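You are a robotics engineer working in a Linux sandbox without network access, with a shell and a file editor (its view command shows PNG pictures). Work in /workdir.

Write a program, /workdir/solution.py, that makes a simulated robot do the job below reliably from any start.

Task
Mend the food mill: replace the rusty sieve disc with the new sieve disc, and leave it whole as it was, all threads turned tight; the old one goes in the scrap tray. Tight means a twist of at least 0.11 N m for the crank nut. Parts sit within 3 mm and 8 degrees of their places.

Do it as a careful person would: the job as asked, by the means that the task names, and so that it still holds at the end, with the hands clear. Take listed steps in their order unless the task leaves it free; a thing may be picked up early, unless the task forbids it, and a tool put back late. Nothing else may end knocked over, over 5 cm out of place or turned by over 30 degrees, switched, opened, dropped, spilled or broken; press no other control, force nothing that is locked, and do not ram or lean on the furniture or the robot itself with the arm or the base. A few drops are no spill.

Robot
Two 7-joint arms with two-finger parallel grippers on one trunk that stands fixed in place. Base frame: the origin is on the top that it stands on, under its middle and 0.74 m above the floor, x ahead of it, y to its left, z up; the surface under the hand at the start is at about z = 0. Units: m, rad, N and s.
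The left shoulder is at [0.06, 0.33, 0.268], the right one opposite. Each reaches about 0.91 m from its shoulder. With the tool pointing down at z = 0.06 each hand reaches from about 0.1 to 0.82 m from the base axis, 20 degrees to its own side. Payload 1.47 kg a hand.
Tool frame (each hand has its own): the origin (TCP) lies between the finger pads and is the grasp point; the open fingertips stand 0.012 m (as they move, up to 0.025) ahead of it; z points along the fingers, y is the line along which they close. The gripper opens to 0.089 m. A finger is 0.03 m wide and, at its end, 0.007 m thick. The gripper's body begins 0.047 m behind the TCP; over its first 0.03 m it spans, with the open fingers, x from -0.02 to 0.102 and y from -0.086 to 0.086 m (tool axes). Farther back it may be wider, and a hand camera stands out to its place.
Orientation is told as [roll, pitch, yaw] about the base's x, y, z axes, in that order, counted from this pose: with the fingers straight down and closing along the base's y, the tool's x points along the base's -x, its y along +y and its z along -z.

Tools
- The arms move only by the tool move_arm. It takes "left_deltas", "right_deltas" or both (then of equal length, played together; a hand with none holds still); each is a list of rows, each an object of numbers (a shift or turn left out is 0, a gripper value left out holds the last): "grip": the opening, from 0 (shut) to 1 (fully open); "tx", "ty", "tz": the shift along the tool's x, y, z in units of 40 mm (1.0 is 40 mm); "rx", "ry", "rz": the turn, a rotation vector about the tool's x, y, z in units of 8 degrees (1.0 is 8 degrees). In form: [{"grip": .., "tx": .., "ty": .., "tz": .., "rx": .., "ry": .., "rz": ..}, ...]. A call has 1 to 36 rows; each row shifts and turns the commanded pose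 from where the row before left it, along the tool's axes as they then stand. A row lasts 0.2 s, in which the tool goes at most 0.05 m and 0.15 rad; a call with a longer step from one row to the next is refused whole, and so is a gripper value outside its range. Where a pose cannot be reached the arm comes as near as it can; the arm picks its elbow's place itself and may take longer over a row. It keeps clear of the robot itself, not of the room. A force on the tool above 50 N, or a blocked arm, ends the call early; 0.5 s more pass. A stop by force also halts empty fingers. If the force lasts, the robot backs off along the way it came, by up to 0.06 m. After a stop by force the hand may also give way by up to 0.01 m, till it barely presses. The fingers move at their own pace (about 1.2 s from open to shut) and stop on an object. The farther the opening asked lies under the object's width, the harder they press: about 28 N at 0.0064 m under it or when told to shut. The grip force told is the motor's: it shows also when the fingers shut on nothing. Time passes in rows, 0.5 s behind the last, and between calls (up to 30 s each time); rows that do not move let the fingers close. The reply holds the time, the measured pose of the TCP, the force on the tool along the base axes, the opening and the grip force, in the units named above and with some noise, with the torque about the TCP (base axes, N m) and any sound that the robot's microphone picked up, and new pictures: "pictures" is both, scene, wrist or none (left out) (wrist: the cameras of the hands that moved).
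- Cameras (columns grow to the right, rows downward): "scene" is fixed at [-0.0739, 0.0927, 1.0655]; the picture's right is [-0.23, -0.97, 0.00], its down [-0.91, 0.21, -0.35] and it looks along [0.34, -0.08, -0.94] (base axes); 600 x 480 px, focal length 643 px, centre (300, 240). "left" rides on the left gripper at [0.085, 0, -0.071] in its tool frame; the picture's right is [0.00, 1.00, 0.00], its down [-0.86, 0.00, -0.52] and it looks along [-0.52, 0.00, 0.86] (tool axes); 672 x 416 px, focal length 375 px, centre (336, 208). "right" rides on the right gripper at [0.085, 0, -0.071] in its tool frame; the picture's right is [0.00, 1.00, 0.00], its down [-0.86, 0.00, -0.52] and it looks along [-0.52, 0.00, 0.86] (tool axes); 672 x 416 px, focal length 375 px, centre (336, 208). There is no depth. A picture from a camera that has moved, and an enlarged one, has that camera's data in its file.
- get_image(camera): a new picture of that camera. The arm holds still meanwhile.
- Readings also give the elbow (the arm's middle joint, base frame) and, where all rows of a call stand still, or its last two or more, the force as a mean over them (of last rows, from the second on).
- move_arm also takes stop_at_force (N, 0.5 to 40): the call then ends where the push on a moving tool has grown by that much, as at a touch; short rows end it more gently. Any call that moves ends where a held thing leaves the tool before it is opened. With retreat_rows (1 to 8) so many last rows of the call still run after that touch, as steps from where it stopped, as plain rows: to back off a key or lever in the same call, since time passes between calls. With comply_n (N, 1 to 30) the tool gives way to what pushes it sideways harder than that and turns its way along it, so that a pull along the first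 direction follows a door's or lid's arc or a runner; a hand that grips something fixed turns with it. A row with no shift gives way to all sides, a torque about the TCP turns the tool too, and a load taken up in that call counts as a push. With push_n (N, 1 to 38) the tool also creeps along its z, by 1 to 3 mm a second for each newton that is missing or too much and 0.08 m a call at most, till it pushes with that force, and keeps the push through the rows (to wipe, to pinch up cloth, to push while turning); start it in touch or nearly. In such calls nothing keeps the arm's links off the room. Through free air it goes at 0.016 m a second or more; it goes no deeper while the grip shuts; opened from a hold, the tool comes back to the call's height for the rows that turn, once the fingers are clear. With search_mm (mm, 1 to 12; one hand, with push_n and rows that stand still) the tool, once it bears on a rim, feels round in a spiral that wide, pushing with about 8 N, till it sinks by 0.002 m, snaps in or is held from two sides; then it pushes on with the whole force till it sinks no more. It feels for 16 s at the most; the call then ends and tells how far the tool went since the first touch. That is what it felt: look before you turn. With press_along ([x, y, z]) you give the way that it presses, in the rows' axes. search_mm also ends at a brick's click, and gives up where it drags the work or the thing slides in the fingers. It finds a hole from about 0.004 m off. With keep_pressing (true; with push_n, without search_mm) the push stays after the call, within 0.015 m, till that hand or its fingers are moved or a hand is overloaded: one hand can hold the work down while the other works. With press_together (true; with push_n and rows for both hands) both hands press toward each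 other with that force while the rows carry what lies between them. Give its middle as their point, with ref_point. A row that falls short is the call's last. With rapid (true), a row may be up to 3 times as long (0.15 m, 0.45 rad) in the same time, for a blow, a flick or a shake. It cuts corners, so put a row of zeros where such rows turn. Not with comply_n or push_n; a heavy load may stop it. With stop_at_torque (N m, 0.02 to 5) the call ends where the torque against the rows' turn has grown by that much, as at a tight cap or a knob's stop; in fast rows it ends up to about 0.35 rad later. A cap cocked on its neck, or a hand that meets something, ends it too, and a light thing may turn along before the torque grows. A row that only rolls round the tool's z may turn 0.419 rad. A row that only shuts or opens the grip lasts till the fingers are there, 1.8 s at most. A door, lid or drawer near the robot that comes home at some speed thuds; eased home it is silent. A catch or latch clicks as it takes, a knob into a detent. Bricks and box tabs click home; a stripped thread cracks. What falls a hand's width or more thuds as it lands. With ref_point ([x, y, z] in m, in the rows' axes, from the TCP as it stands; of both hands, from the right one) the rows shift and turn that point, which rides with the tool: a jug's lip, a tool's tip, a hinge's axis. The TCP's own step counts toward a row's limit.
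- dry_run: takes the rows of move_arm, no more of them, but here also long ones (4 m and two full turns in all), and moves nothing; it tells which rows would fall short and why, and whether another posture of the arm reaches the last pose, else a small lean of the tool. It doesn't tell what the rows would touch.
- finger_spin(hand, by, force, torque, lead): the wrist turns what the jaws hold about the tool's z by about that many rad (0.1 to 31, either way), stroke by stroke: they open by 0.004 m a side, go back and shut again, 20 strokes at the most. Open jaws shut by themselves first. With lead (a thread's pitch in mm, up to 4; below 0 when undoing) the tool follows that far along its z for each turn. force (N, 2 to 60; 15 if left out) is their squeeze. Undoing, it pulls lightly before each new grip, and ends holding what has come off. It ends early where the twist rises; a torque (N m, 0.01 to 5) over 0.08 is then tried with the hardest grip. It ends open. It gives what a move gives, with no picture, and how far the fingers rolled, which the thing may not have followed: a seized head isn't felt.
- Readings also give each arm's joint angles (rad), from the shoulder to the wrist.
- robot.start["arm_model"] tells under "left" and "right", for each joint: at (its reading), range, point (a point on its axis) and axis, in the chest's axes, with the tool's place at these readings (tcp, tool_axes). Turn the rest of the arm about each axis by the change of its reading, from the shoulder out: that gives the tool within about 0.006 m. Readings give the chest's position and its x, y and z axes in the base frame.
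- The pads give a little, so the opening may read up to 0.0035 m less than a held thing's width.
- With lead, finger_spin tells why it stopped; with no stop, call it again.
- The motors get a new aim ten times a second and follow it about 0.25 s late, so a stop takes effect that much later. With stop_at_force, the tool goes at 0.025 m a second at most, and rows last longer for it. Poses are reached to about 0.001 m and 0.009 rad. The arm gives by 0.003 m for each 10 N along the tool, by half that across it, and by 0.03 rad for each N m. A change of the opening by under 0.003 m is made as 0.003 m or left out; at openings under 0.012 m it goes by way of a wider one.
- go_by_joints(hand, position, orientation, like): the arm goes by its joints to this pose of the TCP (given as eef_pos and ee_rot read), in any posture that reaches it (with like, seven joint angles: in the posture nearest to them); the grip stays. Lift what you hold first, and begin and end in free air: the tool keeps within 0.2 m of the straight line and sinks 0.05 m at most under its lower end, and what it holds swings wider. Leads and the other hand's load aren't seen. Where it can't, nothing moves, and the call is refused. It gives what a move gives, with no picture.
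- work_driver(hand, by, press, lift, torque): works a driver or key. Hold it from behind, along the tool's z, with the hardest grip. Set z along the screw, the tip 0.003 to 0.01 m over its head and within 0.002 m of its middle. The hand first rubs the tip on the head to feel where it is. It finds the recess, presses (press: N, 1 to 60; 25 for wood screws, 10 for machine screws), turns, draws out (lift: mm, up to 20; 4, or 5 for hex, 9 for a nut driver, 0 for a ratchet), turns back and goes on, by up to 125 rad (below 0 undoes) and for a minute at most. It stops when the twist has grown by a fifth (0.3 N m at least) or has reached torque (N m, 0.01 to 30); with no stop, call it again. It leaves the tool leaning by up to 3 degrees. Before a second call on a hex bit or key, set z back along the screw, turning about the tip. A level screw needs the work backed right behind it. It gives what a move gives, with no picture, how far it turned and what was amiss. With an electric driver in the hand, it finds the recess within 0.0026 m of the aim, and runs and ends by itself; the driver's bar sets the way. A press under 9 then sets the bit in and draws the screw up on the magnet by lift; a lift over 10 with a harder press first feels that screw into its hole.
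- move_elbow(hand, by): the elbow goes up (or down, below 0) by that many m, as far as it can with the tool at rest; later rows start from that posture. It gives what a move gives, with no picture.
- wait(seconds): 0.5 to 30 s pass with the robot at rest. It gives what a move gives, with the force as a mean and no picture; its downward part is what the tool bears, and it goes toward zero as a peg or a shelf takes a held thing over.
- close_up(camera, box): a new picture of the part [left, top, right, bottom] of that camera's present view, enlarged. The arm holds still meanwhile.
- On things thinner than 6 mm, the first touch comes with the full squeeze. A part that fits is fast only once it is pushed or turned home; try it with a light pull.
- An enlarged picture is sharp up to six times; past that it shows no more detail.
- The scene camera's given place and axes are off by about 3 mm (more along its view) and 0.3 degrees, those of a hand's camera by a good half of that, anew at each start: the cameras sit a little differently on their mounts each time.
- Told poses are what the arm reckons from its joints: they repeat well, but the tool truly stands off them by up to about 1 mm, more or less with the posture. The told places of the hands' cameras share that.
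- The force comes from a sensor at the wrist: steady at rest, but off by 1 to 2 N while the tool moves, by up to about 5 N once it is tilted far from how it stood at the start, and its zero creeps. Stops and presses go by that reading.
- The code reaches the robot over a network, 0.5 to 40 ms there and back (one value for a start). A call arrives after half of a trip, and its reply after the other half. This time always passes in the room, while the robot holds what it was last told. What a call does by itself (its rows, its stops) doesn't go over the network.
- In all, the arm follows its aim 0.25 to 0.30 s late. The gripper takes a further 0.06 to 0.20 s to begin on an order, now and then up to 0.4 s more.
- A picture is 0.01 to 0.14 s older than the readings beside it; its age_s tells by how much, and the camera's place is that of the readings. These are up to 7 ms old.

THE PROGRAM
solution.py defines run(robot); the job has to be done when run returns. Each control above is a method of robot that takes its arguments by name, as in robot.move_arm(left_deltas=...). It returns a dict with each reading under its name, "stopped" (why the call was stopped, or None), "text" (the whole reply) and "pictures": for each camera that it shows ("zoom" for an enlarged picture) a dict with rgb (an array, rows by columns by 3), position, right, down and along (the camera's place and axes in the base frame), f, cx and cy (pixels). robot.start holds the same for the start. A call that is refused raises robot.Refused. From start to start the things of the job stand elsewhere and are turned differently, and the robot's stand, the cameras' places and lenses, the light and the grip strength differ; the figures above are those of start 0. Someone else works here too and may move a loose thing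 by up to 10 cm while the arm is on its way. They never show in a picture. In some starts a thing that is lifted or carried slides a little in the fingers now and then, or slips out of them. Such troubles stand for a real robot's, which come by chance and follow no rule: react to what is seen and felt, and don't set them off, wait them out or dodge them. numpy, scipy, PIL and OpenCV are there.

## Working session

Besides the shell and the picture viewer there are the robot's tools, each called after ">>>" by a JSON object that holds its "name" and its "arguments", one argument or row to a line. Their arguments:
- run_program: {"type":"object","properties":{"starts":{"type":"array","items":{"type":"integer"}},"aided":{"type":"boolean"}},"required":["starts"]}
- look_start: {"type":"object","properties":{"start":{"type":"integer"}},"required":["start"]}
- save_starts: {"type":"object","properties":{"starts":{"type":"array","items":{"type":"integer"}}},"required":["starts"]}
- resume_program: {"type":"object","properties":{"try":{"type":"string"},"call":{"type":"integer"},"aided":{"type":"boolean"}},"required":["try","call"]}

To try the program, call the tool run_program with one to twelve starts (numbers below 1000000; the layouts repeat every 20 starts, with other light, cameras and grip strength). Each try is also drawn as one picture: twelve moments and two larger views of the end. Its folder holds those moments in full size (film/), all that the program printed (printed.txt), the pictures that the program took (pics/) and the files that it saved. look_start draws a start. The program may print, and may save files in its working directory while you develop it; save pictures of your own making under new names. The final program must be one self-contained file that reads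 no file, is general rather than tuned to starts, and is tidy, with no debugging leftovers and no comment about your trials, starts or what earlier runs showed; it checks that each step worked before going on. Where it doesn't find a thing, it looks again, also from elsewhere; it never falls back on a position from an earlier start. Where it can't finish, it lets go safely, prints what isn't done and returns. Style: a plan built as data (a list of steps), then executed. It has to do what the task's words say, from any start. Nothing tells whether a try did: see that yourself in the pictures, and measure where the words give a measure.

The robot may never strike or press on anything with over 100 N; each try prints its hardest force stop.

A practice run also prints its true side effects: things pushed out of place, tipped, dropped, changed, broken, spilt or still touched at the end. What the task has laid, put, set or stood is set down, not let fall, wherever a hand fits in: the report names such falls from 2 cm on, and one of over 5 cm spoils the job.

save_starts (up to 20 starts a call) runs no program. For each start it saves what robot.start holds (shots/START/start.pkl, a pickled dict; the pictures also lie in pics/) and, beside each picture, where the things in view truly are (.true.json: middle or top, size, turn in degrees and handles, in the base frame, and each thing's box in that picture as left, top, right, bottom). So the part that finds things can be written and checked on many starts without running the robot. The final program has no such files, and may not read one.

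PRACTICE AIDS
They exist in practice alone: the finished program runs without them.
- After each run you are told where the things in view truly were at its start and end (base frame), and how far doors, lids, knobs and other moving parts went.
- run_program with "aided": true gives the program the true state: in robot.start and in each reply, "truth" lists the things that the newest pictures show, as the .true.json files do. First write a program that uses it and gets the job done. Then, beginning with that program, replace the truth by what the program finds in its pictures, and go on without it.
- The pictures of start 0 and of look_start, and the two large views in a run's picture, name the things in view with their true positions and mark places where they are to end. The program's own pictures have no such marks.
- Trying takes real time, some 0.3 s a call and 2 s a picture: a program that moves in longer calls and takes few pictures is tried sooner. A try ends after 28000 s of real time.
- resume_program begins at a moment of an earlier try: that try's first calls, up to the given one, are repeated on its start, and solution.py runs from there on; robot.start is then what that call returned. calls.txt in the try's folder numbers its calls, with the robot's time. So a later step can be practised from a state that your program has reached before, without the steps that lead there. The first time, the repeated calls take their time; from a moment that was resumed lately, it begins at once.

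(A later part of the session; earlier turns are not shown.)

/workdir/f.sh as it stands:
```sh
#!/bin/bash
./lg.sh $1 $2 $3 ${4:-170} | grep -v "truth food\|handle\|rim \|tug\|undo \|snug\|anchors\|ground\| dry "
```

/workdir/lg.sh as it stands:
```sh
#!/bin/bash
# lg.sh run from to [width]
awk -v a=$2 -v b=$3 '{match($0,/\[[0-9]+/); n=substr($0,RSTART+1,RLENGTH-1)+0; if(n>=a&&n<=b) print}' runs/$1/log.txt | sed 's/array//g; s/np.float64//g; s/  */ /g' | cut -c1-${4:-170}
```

```bash
cd /workdir && ./f.sh 046_start29 920 1126 170 | grep -v "none\|spot\|near\|truth paddle" | head -44; ./f.sh 046_start23 1781 1905 170 | grep -v "none\|spot\|near\|standing" | head -40
```

```text
 [920 1993s] PRINT drop 4 crank: the crank slipped out of the fingers
 [928 2006s] fallen crank 0.52x277@(0.325,-0.117,0.059)/67 0.42x270@(0.327,-0.114,0.066)/80 0.38x212@(0.323,-0.119,0.039)/84
 [928 2006s] truth crank err mm [-0.2 -0.4 1.5] yaw 144.8 138.0 tilt 66.9 66 at [0.291, -0.106, 0.058]
 [933 2022s] chosen right 0.1574 42 0 [ 0.3115 -0.0689 0.1 ] [0. 0. 0.] 2.8591
 [944 2057s] chosen right 0.0012 35 0 [ 0.3501 -0.3798 0.062 ] [0.1719 0. 0. ] 2.7008
 [948 2064s] held paddle 0.6412 [ 0.2 -0.2 -63.6] [-0.4055 0.2998 -0. ] -0.1957 | 0.6342 [ 0.1 -0.1 -63.6] [-0.2727 0.2101 -0. ] 0.0051
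 [949 2064s] chosen right 0.0014 35 0 [ 0.3501 -0.3796 0.0619] [ 0.5023 0.0446 -0. ] 2.8513
 [951 2072s] contact True 0.002 0.1851
 [960 2088s] fallen paddle 0.65x518@(0.351,-0.381,0.000)/0 0.00x16@(0.311,-0.070,0.036)/0 0.03x52@(0.325,-0.088,0.061)/97
 [966 2108s] fallen crank 0.54x267@(0.315,-0.112,0.055)/77 0.44x228@(0.314,-0.108,0.069)/89 0.14x286@(0.301,-0.120,0.060)/101
 [966 2108s] truth crank err mm [1.5 2. 9.6] yaw 113.4 119.0 tilt 76.8 78 at [0.285, -0.093, 0.051]
 [971 2121s] chosen right 2.399 105 0 [ 0.2675 -0.0689 0.0895] [ 13.9 -27.9 0. ] 0.5411
 [979 2147s] PRINT drop 4 crank: the fingers shut to 0.0 m, not on the crank
 [989 2166s] fallen crank 0.57x262@(0.314,-0.111,0.055)/77 0.16x298@(0.299,-0.119,0.060)/101 -0.27x325@(0.312,-0.070,0.094)/2
 [989 2166s] truth crank err mm [1.7 0.8 9.8] yaw 112.1 118.0 tilt 77.1 78 at [0.284, -0.091, 0.051]
 [994 2181s] chosen right 2.7631 100 1 [ 0.268 -0.0582 0.0901] [ -5.2 -17. -0. ] 0.4154
 [1002 2209s] PRINT drop 4 crank: the fingers shut to 0.0 m, not on the crank
 [1011 2226s] fallen crank 0.56x264@(0.314,-0.111,0.054)/77 0.14x292@(0.299,-0.119,0.060)/100 -0.28x320@(0.311,-0.070,0.094)/1
 [1011 2226s] truth crank err mm [1.6 0.7 9.2] yaw 112.0 118.0 tilt 77.2 78 at [0.284, -0.091, 0.051]
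 [1016 2240s] chosen right 2.7973 95 2 [ 0.2669 -0.0686 0.0895] [-15. 28.2 0. ] 3.6986
 [1024 2265s] PRINT drop 4 crank: the fingers shut to 0.0 m, not on the crank
 [1035 2286s] fallen crank 0.57x263@(0.313,-0.111,0.055)/77 0.11x283@(0.298,-0.118,0.059)/102 -0.28x315@(0.311,-0.070,0.094)/2
 [1035 2286s] truth crank err mm [1.9 0.2 9.7] yaw 111.4 117.0 tilt 77.4 78 at [0.283, -0.089, 0.051]
 [1041 2302s] chosen right 2.8672 99 3 [ 0.2637 -0.0665 0.086 ] [13.5 -5. -0. ] 0.5377
 [1049 2326s] PRINT drop 4 crank: the fingers shut to 0.0 m, not on the crank
 [1058 2343s] fallen crank 0.58x256@(0.311,-0.110,0.054)/78 0.14x279@(0.295,-0.116,0.060)/103 -0.27x325@(0.312,-0.070,0.094)/2
 [1058 2343s] truth crank err mm [1.8 1.2 8.7] yaw 109.7 114.0 tilt 77.7 78 at [0.282, -0.088, 0.051]
 [1063 2358s] chosen right 3.0192 77 2 [ 0.3074 -0.1065 0.0783] [12.3 -9.1 -0. ] 5.0642
 [1073 2386s] chosen right 1.7248 385 0 [ 0.5753 -0.4204 0.0368] [48.8 -0.3 -0. ] 2.0032
 [1082 2406s] held crank 0.4057 [ -4.3 -7.2 -21.4] [-89. 14.2 0. ] 2.8196 | 0.3656 [ -0.8 -7. -32.1] [-89. 12.7 0. ] 1.3786
 [1082 2406s] held crank 0.4057 [ -4.3 -7.2 -21.4] [-89. 14.2 0. ] 2.8196 | 0.3656 [ -0.8 -7. -32.1] [-89. 12.7 0. ] 1.3786
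 [1083 2406s] chosen right 1.7123 385 0 [ 0.5753 -0.4204 0.0368] [48.8 -0.3 -0. ] 2.0032
 [1085 2413s] contact True 0.003 41.0376
 [1096 2437s] fallen crank 0.64x258@(0.587,-0.421,0.016)/80 -0.30x0@(0.312,-0.070,0.094)/0 0.13x253@(0.601,-0.426,0.019)/95
 [1096 2437s] truth crank err mm [-1. -0.7 0.5] yaw -103.0 -107.0 tilt 79.8 78 at [0.594, -0.456, 0.016]
 [1097 2437s] chosen right 1.8213 351 0 [ 0.59 -0.4898 0.0339] [ 5.1 4.2 -0. ] 3.1727
 [1104 2465s] chosen right 0.6682 525 0 [ 0.5494 -0.4691 0.0341] [-0.1 65.6 -0. ] 3.6999
 [1112 2480s] held crank 0.8172 [ 25.6 -65.2 -10. ] [-81.2 14.7 -0. ] -0.3855 | 0.8339 [ 25.3 -65. -9.6] [-82. 14.7 -0. ] -0.4444
 [1112 2480s] truth crank err mm [-1.5 -0.6 0.4] yaw -127.6 -127.0 tilt 16.5 16 at [0.582, -0.452, 0.11]
 [1113 2480s] chosen right 0.6898 525 0 [ 0.5496 -0.4692 0.0341] [ 0.6 64.2 -0. ] 3.6998
 [1115 2486s] contact True 0.0017 18.5154
 [1126 2508s] fallen crank 0.86x316@(0.596,-0.426,0.000)/1 0.59x296@(0.596,-0.425,0.015)/164 -0.30x0@(0.312,-0.070,0.094)/0
 [1126 2508s] truth crank err mm [-1. 0.3 0.1] yaw -126.6 -126.0 tilt 1.4 0 at [0.578, -0.451, 0.017]
 [1126 2508s] ===== drop 4 crank
 [1781 4539s] fallen crank 0.88x320@(0.411,-0.461,0.001)/2 0.55x312@(0.411,-0.461,0.015)/163 -0.30x0@(0.219,-0.089,0.094)/0
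 [1781 4539s] truth crank err mm [-1.9 1. 0.5] yaw -18.5 -19.0 tilt 1.8 0 at [0.443, -0.472, 0.017]
 [1781 4539s] ===== drop 4 crank
 [1781 4539s] PRINT CYCLE OK crank
 [1781 4539s] ===== drop 5 paddle
 [1782 4539s] chosen right 0.0011 42 0 [ 0.2193 -0.0898 0.1 ] [0. 0. 0.] 4.7965
 [1789 4555s] truth paddle err mm [-0.4 -1.1 0. ] yaw -90.6 -90.0 tilt 0.0 0 at [0.22, -0.098, 0.07]
 [1792 4563s] STOP move_arm stopped in row 7 (right hand): the held thing left the tool; the commanded pose is now the measured one
 [1792 4563s] PRINT drop 5 paddle: the paddle slipped out of the fingers
 [1799 4575s] fallen paddle 0.63x512@(0.228,-0.071,0.050)/11 0.13x108@(0.259,-0.075,0.042)/120 0.07x87@(0.234,-0.086,0.036)/111
 [1799 4575s] truth paddle err mm [-2. 6.1 1.6] yaw -64.3 -63.0 tilt 11.0 11 at [0.234, -0.085, 0.082]
 [1800 4575s] chosen right 0.7024 28 2 [ 0.2285 -0.0846 0.1119] [-10.1 14. 0. ] 3.4534
 [1805 4600s] STOP move_arm stopped in row 14 (right hand): the held thing left the tool; the commanded pose is now the measured one
 [1805 4600s] PRINT drop 5 paddle: the paddle slipped out of the fingers
 [1812 4613s] fallen paddle 0.57x498@(0.223,-0.076,0.045)/12 0.31x452@(0.228,-0.078,0.034)/19 0.18x126@(0.266,-0.075,0.051)/131
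 [1812 4613s] truth paddle err mm [ 3.8 -5.9 -0.5] yaw 53.4 -66.0 tilt 12.1 12 at [0.223, -0.078, 0.079]
 [1813 4613s] chosen right 0.3828 34 0 [ 0.2147 -0.0652 0.1071] [ 6.5 -10.2 0. ] 2.5031
 [1820 4640s] chosen right 0.0164 35 0 [ 0.3995 -0.2202 0.063 ] [-0.0614 -0.2083 -0. ] 3.1498
 [1824 4648s] held paddle 0.5381 [ -1.5 0.3 -64.8] [ 0.379 -0.8188 0. ] 3.3668 | 0.5204 [ -0.4 0.5 -67. ] [ 0.9 -1.8 -0. ] 4.0501
 [1824 4648s] truth paddle err mm [-0.4 0.1 1.1] yaw -21.8 -141.0 tilt 0.8 1 at [0.394, -0.225, 0.121]
 [1825 4648s] chosen right 0.0198 35 0 [ 0.3995 -0.2201 0.0631] [-0.2212 -0.8747 0. ] 3.1501
 [1827 4655s] contact True 0.0026 0.0648
 [1830 4658s] truth paddle err mm [-1.3 -0.6 0. ] yaw -20.9 -140.0 tilt 0.0 0 at [0.394, -0.226, 0.034]
 [1830 4658s] ===== drop 5 paddle
 [1831 4658s] chosen right 0.0388 126 0 [ 0.3996 -0.2208 0.064 ] [ 0. 0. -0.] 3.0698
 [1835 4663s] truth paddle err mm [-1.1 -0.6 0. ] yaw -21.0 -140.0 tilt 0.0 0 at [0.394, -0.226, 0.034]
 [1838 4668s] truth paddle err mm [-1. -0.6 0. ] yaw -21.0 -140.0 tilt 0.0 0 at [0.394, -0.226, 0.034]
 [1844 4679s] PRINT drop 5 paddle: the paddle slipped out of the fingers
 [1851 4690s] fallen paddle 0.55x462@(0.252,-0.049,0.059)/48 0.04x104@(0.231,-0.078,0.037)/113 0.13x236@(0.242,-0.077,0.053)/133
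 [1851 4690s] truth paddle err mm [17. 15.7 16.7] yaw 177.8 167.0 tilt 47.8 48 at [0.226, -0.063, 0.076]
 [1857 4713s] chosen right 0.7603 318 0 [ 0.2189 -0.0661 0.1109] [20.4 19.5 -0. ] 3.092
 [1864 4730s] PRINT drop 5 paddle: the fingers shut to 0.0 m, not on the paddle
 [1873 4746s] fallen paddle 0.55x468@(0.252,-0.049,0.059)/48 0.23x428@(0.248,-0.057,0.049)/40 0.08x114@(0.232,-0.079,0.038)/113
 [1873 4746s] truth paddle err mm [17.1 15.7 16.9] yaw 177.9 167.0 tilt 47.9 48 at [0.226, -0.063, 0.076]
 [1880 4766s] chosen right 0.807 333 1 [ 0.2238 -0.0685 0.1095] [ 8. 23.2 0. ] 3.3234
 [1889 4791s] chosen right 0.0351 210 0 [ 0.3989 -0.2346 0.0572] [ -0. -24.4 0. ] 5.0615
 [1893 4802s] held paddle 0.6034 [-11.4 0.7 -60. ] [-18.5 15.3 0. ] 0.1786 | 0.5938 [-10.5 0.6 -61.2] [-18.7 15.1 -0. ] 0.3796
 [1893 4802s] truth paddle err mm [-1. 0. -0.3] yaw 34.3 35.0 tilt 0.5 0 at [0.407, -0.216, 0.122]
 [1894 4802s] chosen right 0.0132 210 0 [ 0.3993 -0.234 0.0578] [ -0.3 -24. 0. ] 5.0629
 [1896 4809s] contact True 0.002 0.1235
```

```bash
cd /workdir && ls && wc -l src/* && diff -rq src old/src_v7 | head
```

```text
a.png
aided1.py
b.png
build.py
dev.py
devhooks.py
e1.py
e2.py
ed.py
ends.sh
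f.sh
found.pkl
joints.py
lastv.py
lg.sh
m0.png
m1.png
m2l.pkl
m2left.pkl
m2r.pkl
m2right.pkl
m9r.pkl
mj2.pkl
mj9.pkl
mont.py
mot1.py
old
pics
runs
shots
solution.py
src
start0
t1.py
t10.py
t11.py
t12.py
t13.py
t14.py
t15.py
t16.py
t17.py
t18.py
t2.py
t3.py
t4.py
t5.py
t6.py
t7.py
t8.py
t9.py
x1.py
x2.py
x3.py
x4.py
x5.py
xb.py
xdrop.py
xloop.py
yaws.py
   116 src/a_head.py
   102 src/b_shape.py
   232 src/c_things.py
   228 src/d_view.py
   301 src/e_find.py
   356 src/f_hand.py
    76 src/g_table.py
   254 src/h_scene.py
   254 src/i_handling.py
   233 src/j_job.py
    58 src/k_plan.py
  2210 total
Files src/c_things.py and old/src_v7/c_things.py differ
Files src/e_find.py and old/src_v7/e_find.py differ
Files src/f_hand.py and old/src_v7/f_hand.py differ
Files src/h_scene.py and old/src_v7/h_scene.py differ
Files src/i_handling.py and old/src_v7/i_handling.py differ
Files src/j_job.py and old/src_v7/j_job.py differ
Files src/k_plan.py and old/src_v7/k_plan.py differ
```

```bash
cd /workdir && cat src/a_head.py src/b_shape.py src/c_things.py
```

```text
"""Mends the food mill: takes it apart, swaps the sieve disc and builds it up again.

Everything is found in the pictures of the hand cameras, by fitting edge models of the things.
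Units are m, rad, N and s; places are in the robot's base frame. A hand's frame has its origin
at the TCP and the base's axes when the fingers point down: z runs from the fingers to the wrist,
y is the line along which they close, and the camera stands out towards -x.
"""
import copy
import re
from contextlib import suppress
from dataclasses import dataclass, field, replace
from functools import cache, cached_property
from itertools import chain

import cv2
import numpy as np
from scipy.spatial import ConvexHull
from scipy.spatial.transform import Rotation

UP = np.array([0.0, 0.0, 1.0])


class Trouble(Exception):
    """Something did not go as planned; the step may be tried again."""


# ---------------------------------------------------------------- geometry

def wrap(angle, period=2 * np.pi):
    return (angle + period / 2) % period - period / 2


def heading(angle):
    return np.array([np.cos(angle), np.sin(angle), 0.0])


def turned(vector):
    return Rotation.from_rotvec(vector).as_matrix()


def at_height(point, z):
    return np.array([point[0], point[1], z])


def apart(a, b):
    """Distance of two places as seen from above."""
    return float(np.hypot(a[0] - b[0], a[1] - b[1]))


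def ring(radius, z, count, x=0.0):
    angles = (np.arange(count) + 0.5) * 2 * np.pi / count
    return np.c_[x + radius * np.cos(angles), radius * np.sin(angles), np.full(count, z)]


def lattice(low, high, step):
    """Points that fill a box, at most step apart."""
    axes = [np.linspace(a, b, int(np.ceil(abs(b - a) / step)) + 1) for a, b in zip(low, high)]
    return np.stack(np.meshgrid(*axes), -1).reshape(-1, 3)


def spread_out(points, count):
    """The indices of so many of the points, each as far as can be from those before it."""
    chosen, gaps = [], np.full(len(points), np.inf)
    for _ in range(count):
        chosen.append(gaps.argmax())
        gaps = np.minimum(gaps, np.linalg.norm(points - points[chosen[-1]], axis=1))
    return chosen


@dataclass
class Pose:
    p: np.ndarray = field(default_factory=lambda: np.zeros(3))
    R: np.ndarray = field(default_factory=lambda: np.eye(3))

    @staticmethod
    def at(point, yaw=0.0, pitch=0.0):
        return Pose(np.array(point, float), turned(yaw * UP) @ turned([0, pitch, 0]))

    def __matmul__(self, other):
        return Pose(self.p + self.R @ other.p, self.R @ other.R)

    def inverse(self):
        return Pose(-self.R.T @ self.p, self.R.T)

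    def apply(self, points):
        return np.asarray(points) @ self.R.T + self.p

    def raised(self, by):
        return Pose(self.p + by * UP, self.R)

    def backed(self, by):
        """Shifted along its own z."""
        return Pose(self.p + by * self.R[:, 2], self.R)

    def nudged(self, step, pivot):
        """Shifted by step[:3] and turned by step[3:] (outer axes) about a point of its own."""
        R = turned(step[3:]) @ self.R
        return Pose(self.apply(pivot) + step[:3] - R @ pivot, R)

    def angle_to(self, other):
        return float(np.arccos(np.clip((np.trace(self.R.T @ other.R) - 1) / 2, -1, 1)))

    @property
    def yaw(self):
        return float(np.arctan2(self.R[1, 0] - self.R[0, 1], self.R[0, 0] + self.R[1, 1]))

    @property
    def lean(self):
        """The turn that is left without the yaw, as a rotation vector."""
        return Rotation.from_matrix(turned(-self.yaw * UP) @ self.R).as_rotvec()

    @property
    def tilt(self):
        return float(np.arccos(np.clip(self.R[2, 2], -1, 1)))


# ---------------------------------------------------------------- shapes

class Shape:
    """The edges of a thing, in its own frame, and the solids that may hide edges."""

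    def __init__(self, middle=(0, 0, 0)):
        self.middle = np.array(middle, float)
        self.points, self.tangents = np.zeros((0, 3)), np.zeros((0, 3))
        self.tubes, self.solids = [], []

    @cached_property
    def underside(self):
        """The further edges that show from below."""
        return Shape()

    def edge(self, points, tangents):
        self.points = np.vstack([self.points, points])
        self.tangents = np.vstack([self.tangents, tangents])

    def circle(self, radius, z, count, x=0.0):
        self.edge(ring(radius, z, count, x), np.cross(UP, ring(1.0, 0.0, count)))

    def line(self, a, b, count):
        a, b = np.array(a, float), np.array(b, float)
        self.edge(a + np.linspace(0.12, 0.88, count)[:, None] * (b - a),
                  np.tile((b - a) / np.linalg.norm(b - a), (count, 1)))

    def square(self, half, z, count):
        corners = ring(half * np.sqrt(2), z, 4)
        for k in range(4):
            self.line(corners[k - 1], corners[k], count)

    def tube(self, radius, a, b, count):
        """A round rod from a to b, of which the outline is seen."""
        self.tubes.append((radius, np.array(a, float), np.array(b, float), count))

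    def cylinder(self, radius, z0, z1, x=0.0):
        self.solids.append(lambda p: (np.hypot(p[..., 0] - x, p[..., 1]) < radius) & (p[..., 2] > z0) & (p[..., 2] < z1))

    def box(self, low, high, frame=Pose()):
        def inside(p):
            p = frame.inverse().apply(p)
            return np.all((p > low) & (p < high), axis=-1)
        self.solids.append(inside)

    def outline(self, pose, eye):
        """Edge points and their tangents in the thing's own frame, as seen from eye."""
        eye = pose.inverse().apply(eye)
        sides = [self, self.underside] if eye[2] < 0 else [self]
        points, tangents = [side.points for side in sides], [side.tangents for side in sides]
        for radius, a, b, count in self.tubes:
            axis = (b - a) / np.linalg.norm(b - a)
            out = (eye - a) - axis * ((eye - a) @ axis)
            distance = np.linalg.norm(out)
            if distance < 2 * radius:
                continue
            out, c = out / distance, radius / distance
            for side in (-1, 1):
                offset = radius * (c * out + side * np.sqrt(1 - c * c) * np.cross(axis, out))
                points.append(a + offset + np.linspace(0.08, 0.92, count)[:, None] * (b - a))
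                tangents.append(np.tile(axis, (count, 1)))
        return np.vstack(points), np.vstack(tangents)

    def hides(self, pose, points, eye):
        """Which of the points this thing, standing at pose, hides from the eye."""
        back = pose.inverse()
        points, eye = back.apply(points), back.apply(eye)
        rays = eye - points
        rays /= np.linalg.norm(rays, axis=1, keepdims=True)
        steps = np.r_[np.arange(0.0012, 0.02, 0.0008), np.arange(0.02, 0.17, 0.0025)]
        probes = points[:, None] + steps[None, :, None] * rays[:, None]
        hidden = np.zeros(len(points), bool)
        for inside in self.solids:
            hidden |= inside(probes).any(axis=1)
        return hidden

    @cached_property
    def filling(self):
        """Points inside the thing, 3 mm apart and in no order."""
        edges = np.vstack([self.points, self.underside.points])
        grid = lattice(edges.min(axis=0) - 0.003, edges.max(axis=0) + 0.003, 0.0015)
        grid = grid[np.any([inside(grid) for inside in self.solids], axis=0)]
        return np.random.default_rng(0).permutation(grid[np.unique(np.floor(grid / 0.003), axis=0, return_index=True)[1]])

    @cached_property
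    def cloud(self):
        return np.vstack([self.points, self.underside.points, self.filling])

    @cached_property
    def aspects(self):
        """Directions all round, each with 48 of the edge points (from the middle) and tangents that show from there."""
        heights, angles = np.linspace(-0.995, 0.995, 160), 2.4 * np.arange(160)
        directions = np.c_[np.sqrt(1 - heights ** 2)[:, None] * np.c_[np.cos(angles), np.sin(angles)], heights]
        edges = []
        for eye in self.middle + 0.3 * directions:
            points, tangents = self.outline(Pose(), eye)
            shown = np.flatnonzero(~self.hides(Pose(), points, eye))
            shown = shown[spread_out(np.cross(points[shown], (eye - self.middle)), 48)]
            edges.append(np.vstack([points[shown] - self.middle, tangents[shown]]))
        return directions.astype(np.float32), np.array(edges, np.float32)


# ---------------------------------------------------------------- the things of the job
# Each has its origin on its axis, level with its underside. The mill's handle points along its -x.

RIM_Z, RIM_RADIUS, POST_TOP, PITCH = 0.0922, 0.0919, 0.119, 0.00125
MILL_FEET = [0.099 * heading(angle) + 0.008 * UP for angle in np.radians([90, 210, 330])]
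HANDLE_BOX = (-0.207, -0.012, 0.07), (-0.095, 0.012, 0.093)
TRAY_FLOOR = 0.004
ROBOT_FEET = [(0.06, 0.33), (0.06, -0.33), (0.0, 0.0)]
PADS = np.array([0, 0, -0.019])     # where the pads meet a part, in the hand's frame


def wall_radius(z):
    return np.interp(z, (0.032, RIM_Z), (0.061, 0.0877))


def in_bowl(points, margin):
    """Which of the points, counted from the foot of the mill's axis, lie in or over its bowl."""
    return (points[..., 2] > 0.03) & (np.hypot(points[..., 0], points[..., 1]) < wall_radius(points[..., 2]) + margin)


def rim_shape():
    shape = Shape((0, 0, RIM_Z))
    shape.solids.append(lambda p: (np.abs(np.hypot(p[..., 0], p[..., 1]) - wall_radius(p[..., 2]) - 0.002) < 0.002)
                        & (np.abs(p[..., 2] - 0.06) < 0.031))
    shape.circle(RIM_RADIUS, RIM_Z, 110)
    shape.circle(0.0867, RIM_Z, 110)
    shape.cylinder(0.004, 0.03, POST_TOP)
    return shape


def handle_shape():
    shape = Shape((0, 0, RIM_Z))
    shape.tube(0.011, (-0.115, 0, 0.0815), (-0.198, 0, 0.0815), 16)
    for y in (-0.01, 0.01):
        shape.line((-0.093, y, 0.0833), (-0.111, y, 0.0833), 4)
    return shape


def mill_cloud():
    """Points all over the empty mill."""
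    bowl = [ring(radius, np.interp(radius, (0.061, 0.0877), (0.032, RIM_Z)), 300) for radius in np.arange(0.054, 0.092, 0.0015)]
    feet = [foot + lattice((-0.008, -0.008, 0), (0.008, 0.008, 0), 0.002) for foot in MILL_FEET]
    legs = [np.linspace(foot, at_height(0.65 * foot, 0.04), 20) + offset for foot in MILL_FEET for offset in ring(0.002, 0.0, 6)]
    bar = lattice((-0.054, -0.006, 0.032), (0.054, 0.006, 0.032), 0.002)
    post = lattice((-0.005, -0.005, 0.032), (0.005, 0.005, POST_TOP), 0.002)
    return np.vstack([*bowl, *feet, *legs, bar, post, lattice(*HANDLE_BOX, 0.003)])


def tray_shape():
    shape = Shape((0, 0, 0.02))
    shape.square(0.0798, 0.02, 24)
    shape.square(0.0772, 0.02, 16)
    shape.underside.square(0.0798, 0.0, 4)
    shape.box((-0.078, -0.078, 0.0), (0.078, 0.078, TRAY_FLOOR))
    return shape


def disc_shape():
    shape = Shape((0, 0, 0.008))
    shape.circle(0.059, 0.0034, 90)
    shape.circle(0.0109, 0.0036, 16)
    shape.circle(0.0109, 0.02, 24)
    shape.circle(0.0044, 0.02, 12)
    shape.tube(0.0109, (0, 0, 0.0036), (0, 0, 0.02), 4)
    shape.underside.circle(0.059, 0.0, 90)
    shape.underside.circle(0.0045, 0.0, 12)
    shape.cylinder(0.0585, 0.0003, 0.0031)
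    shape.cylinder(0.0106, 0.0003, 0.0197)
    return shape


def paddle_shape():
    shape = Shape((0, 0, 0.03))
    shape.circle(0.015, 0.0171, 20)
    shape.circle(0.015, 0.0256, 30)
    shape.tube(0.015, (0, 0, 0.0171), (0, 0, 0.0256), 3)
    shape.tube(0.01095, (0, 0, 0.0256), (0, 0, 0.0577), 10)
    shape.circle(0.01095, 0.0577, 24)
    shape.square(0.0073, 0.0577, 5)
    shape.square(0.0073, 0.0681, 9)
    shape.circle(0.00443, 0.0681, 12)
    for corner in ring(0.0073 * np.sqrt(2), 0.0577, 4):
        shape.line(corner, at_height(corner, 0.0681), 3)
    shape.cylinder(0.0146, 0.0171, 0.0253)
    shape.cylinder(0.0106, 0.025, 0.0574)
    shape.box((-0.007, -0.007, 0.057), (0.007, 0.007, 0.0678))
    for k in range(3):
        blade = Pose.at((0, 0, 0.0128), k * 2 * np.pi / 3) @ Pose(R=turned([0.748, 0, 0]))
        corners = blade.apply([(0.0143, -0.0074, 0), (0.0513, -0.0175, 0), (0.0513, 0.0159, 0), (0.0143, 0.0153, 0)])
        for a, b, count in zip(corners, corners[1:], (12, 9, 12)):
            shape.line(a, b, count)
        shape.box((0.0143, -0.007, -0.0006), (0.05, 0.014, 0.0006), blade)
    return shape


def crank_shape():
    shape = Shape((0.03, 0, 0.01))
    shape.circle(0.0163, 0.0014, 30)
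    shape.circle(0.0164, 0.014, 44)
    shape.tube(0.0164, (0, 0, 0.0014), (0, 0, 0.014), 4)
    shape.square(0.008, 0.014, 8)
    shape.underside.square(0.008, 0.0, 8)
    for y in (-0.008, 0.008):
        shape.line((0.012, y, 0.004), (0.068, y, 0.004), 14)
        shape.underside.line((0.012, y, 0.0), (0.073, y, 0.0), 14)
    shape.underside.line((0.0735, -0.008, 0.0), (0.0735, 0.008, 0.0), 5)
    shape.tube(0.0128, (0.066, 0, 0.02), (0.066, 0, 0.03), 4)
    shape.circle(0.0114, 0.0327, 14, x=0.066)
    shape.cylinder(0.0159, 0.0017, 0.0137)
    shape.cylinder(0.0118, 0.016, 0.0305, x=0.066)
    shape.cylinder(0.0065, 0.0003, 0.017, x=0.066)
    shape.box((0, -0.0077, 0.0003), (0.073, 0.0077, 0.0037))
    return shape


def nut_shape():
    shape = Shape((0, 0, 0.0085))
    shape.circle(0.0143, 0.017, 40)
    shape.circle(0.0143, 0.0036, 24)
    shape.circle(0.0043, 0.016, 10)
    shape.circle(0.0053, 0.017, 10)
    shape.tube(0.0146, (0, 0, 0.0036), (0, 0, 0.017), 5)
    shape.circle(0.012, 0.0, 24)
    shape.tube(0.012, (0, 0, 0.0), (0, 0, 0.0036), 2)
    shape.underside.circle(0.0043, 0.0, 12)
    shape.cylinder(0.0135, 0.004, 0.0157)
    shape.cylinder(0.0115, 0.0004, 0.004)
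    return shape


@dataclass
class Hold:
    """A way to hold a part."""
    pose: Pose              # the part's, in the hand's frame
    width: float            # between the fingers
    cost: float
    spread: float = 0.018   # how much wider they are opened
    slant: float = 0.0      # by how much the part is out of line until they shut

    @property
    def opening(self):
        return self.width + self.spread

    def grasp(self, pose):
        """The hand's pose for taking the part that has this pose."""
        return pose @ (Pose(PADS) @ Pose(R=turned([self.slant, 0, 0])) @ Pose(-PADS) @ self.pose if self.slant else self.pose).inverse()


def grips_round(centre, width, count=42):
    """Grips, as (centre, line of closing, width), from all sides across an upright cylinder."""
    return [(np.array(centre), heading(angle), width) for angle in np.linspace(0.5 * np.pi, 2.5 * np.pi, count, endpoint=False)]


def grips_on_faces(centres, width):
    return [(np.array(centre), side * UP, width) for centre in centres for side in (-1, 1)]


def holds_by(grips, swings, shifts, cost=0.0):
    """The holds that come of swinging a part about the line of closing and shifting it between the pads."""
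    holds, easiest_up = [], turned([0, -0.28, 0]) @ UP      # the hand can lean farther with its camera upward
    for centre, closing, width in grips:
        back = heading(0) if closing[2] else UP
        for swing in swings:
            R = turned([0, swing, 0]) @ np.array([np.cross(closing, back), closing, back])
            beyond_righting = max(0.0, np.arccos(np.clip(R[:, 2] @ easiest_up, -1, 1)) - 0.8)
            holds += [Hold(Pose(PADS + shift - R @ centre, R), width,
                           cost + 0.5 * Pose(R=R).tilt + 1.5 * beyond_righting + 15 * np.linalg.norm(shift)) for shift in shifts]
    return holds


def rim_pinches():
    """Holds for a disc that stands on its hub, where the hand cannot come in level."""
    holds = holds_by(grips_on_faces(ring(0.048, 0.0018, 24), 0.003), np.radians(np.arange(7.5, 360, 15)), [-0.003 * UP], 1.0)
    return [replace(hold, slant=slant, cost=hold.cost + 3 * abs(slant) - 2)
            for hold in holds if hold.pose.p[2] < -0.0695 for slant in (-0.92, -0.84, -0.76, 0.76, 0.84, 0.92)]


@dataclass(eq=False)
class Thing:
    name: str
    shape: Shape
    radius: float           # round the shape's middle
    fill: float             # the share of that circle that it covers
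    colour: str
    patch: np.ndarray       # points on it that have that colour
    least: float            # the quality from which on a fit counts
    period: float = 0.0     # the turn after which it looks the same; 0 if it is round
    grips: list = ()        # those that it is fitted with
    other_grips: list = ()
    other_holds: list = ()
    seat_z: float = 0.0     # its underside's height in the mill
    entry_z: float = POST_TOP   # that height where it begins to slide on
    play: float = 0.0012    # how far it may be off there
    least_fallen: float = 0.28  # like least, for the evidence of how it has fallen
    overturned: Pose = field(default_factory=Pose)      # its pose upside down, where that looks much the same from above

    @cached_property
    def true_holds(self):
        return holds_by(self.grips, (0, -0.17, 0.17), [np.zeros(3)])

    @cached_property
    def all_holds(self):
        swings = np.radians(np.arange(0, 360, 12))
        shifts = [np.array([x, 0, z]) for x in (0, -0.008, 0.008) + (-0.013, 0.013) * (self.radius < 0.052) for z in (0, -0.003, 0.006)]
        grips = self.grips[::2] if len(self.grips) > 2 else self.grips
        return [*holds_by(grips, swings, shifts), *holds_by(self.other_grips, swings, shifts, 0.3), *self.other_holds]

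    def is_held_true(self, pose):
        """Whether it can be fitted with this pose in the hand's frame."""
        return pose.tilt < 0.3 and bool(np.all(np.abs(pose.apply(self.grips[0][0]) - PADS) < (0.012, 0.004, 0.012)))


OVERTURNED = Pose(R=turned([np.pi, 0, 0]))
RIM, HANDLE, MILL_CLOUD = rim_shape(), handle_shape(), mill_cloud()
TRAY = Thing('scrap tray', tray_shape(), 0.11, 0.65, 'yellow', tray_shape().points[::2] * [0.99, 0.99, 1], 0.5, np.pi / 2)
OLD_DISC, NEW_DISC = (Thing(name, disc_shape(), 0.06, 0.9, colour, ring(0.045, 0.0035, 40), least, 0.0,
                            grips_round((0, 0, 0.013), 0.0215), grips_on_faces(ring(0.048, 0.0018, 24), 0.003), rim_pinches(),
                            seat_z=0.032, least_fallen=least - 0.06, overturned=OVERTURNED)
                      for name, colour, least in (('rusty sieve disc', 'rust', 0.38), ('new sieve disc', 'grey', 0.5)))
PADDLE = Thing('paddle', paddle_shape(), 0.055, 0.25, 'any', ring(0.006, 0.068, 8), 0.42, 2 * np.pi,
               grips_round((0, 0, 0.045), 0.0218), seat_z=0.036, entry_z=POST_TOP - 0.018)
CRANK = Thing('crank', crank_shape(), 0.05, 0.25, 'red', ring(0.005, 0.03, 8, x=0.066), 0.52, 2 * np.pi,
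              grips_round((0, 0, 0.009), 0.0329, 2),
              grips_round((0, 0, 0.009), 0.0329, 18) + grips_round((0.066, 0, 0.025), 0.0252, 18)
              + grips_round((0.035, 0, 0.002), 0.016, 2) + grips_round((0.045, 0, 0.002), 0.016, 2) + grips_on_faces([(0, 0, 0.007)], 0.014) + grips_on_faces([(0.035, 0, 0.002)], 0.004),
              seat_z=0.094, entry_z=0.104, play=0.0006, overturned=Pose.at(0.018 * UP, pitch=-0.26) @ OVERTURNED)
NUT = Thing('crank nut', nut_shape(), 0.017, 0.8, 'black', ring(0.01, 0.017, 12), 0.4, 0.0,
            grips_round((0, 0, 0.0085), 0.0287), grips_on_faces([(0, 0, 0.0085)], 0.017),
            seat_z=0.1087, least_fallen=0.14, overturned=OVERTURNED.raised(0.017))
STACK = (NEW_DISC, PADDLE, CRANK, NUT)
```

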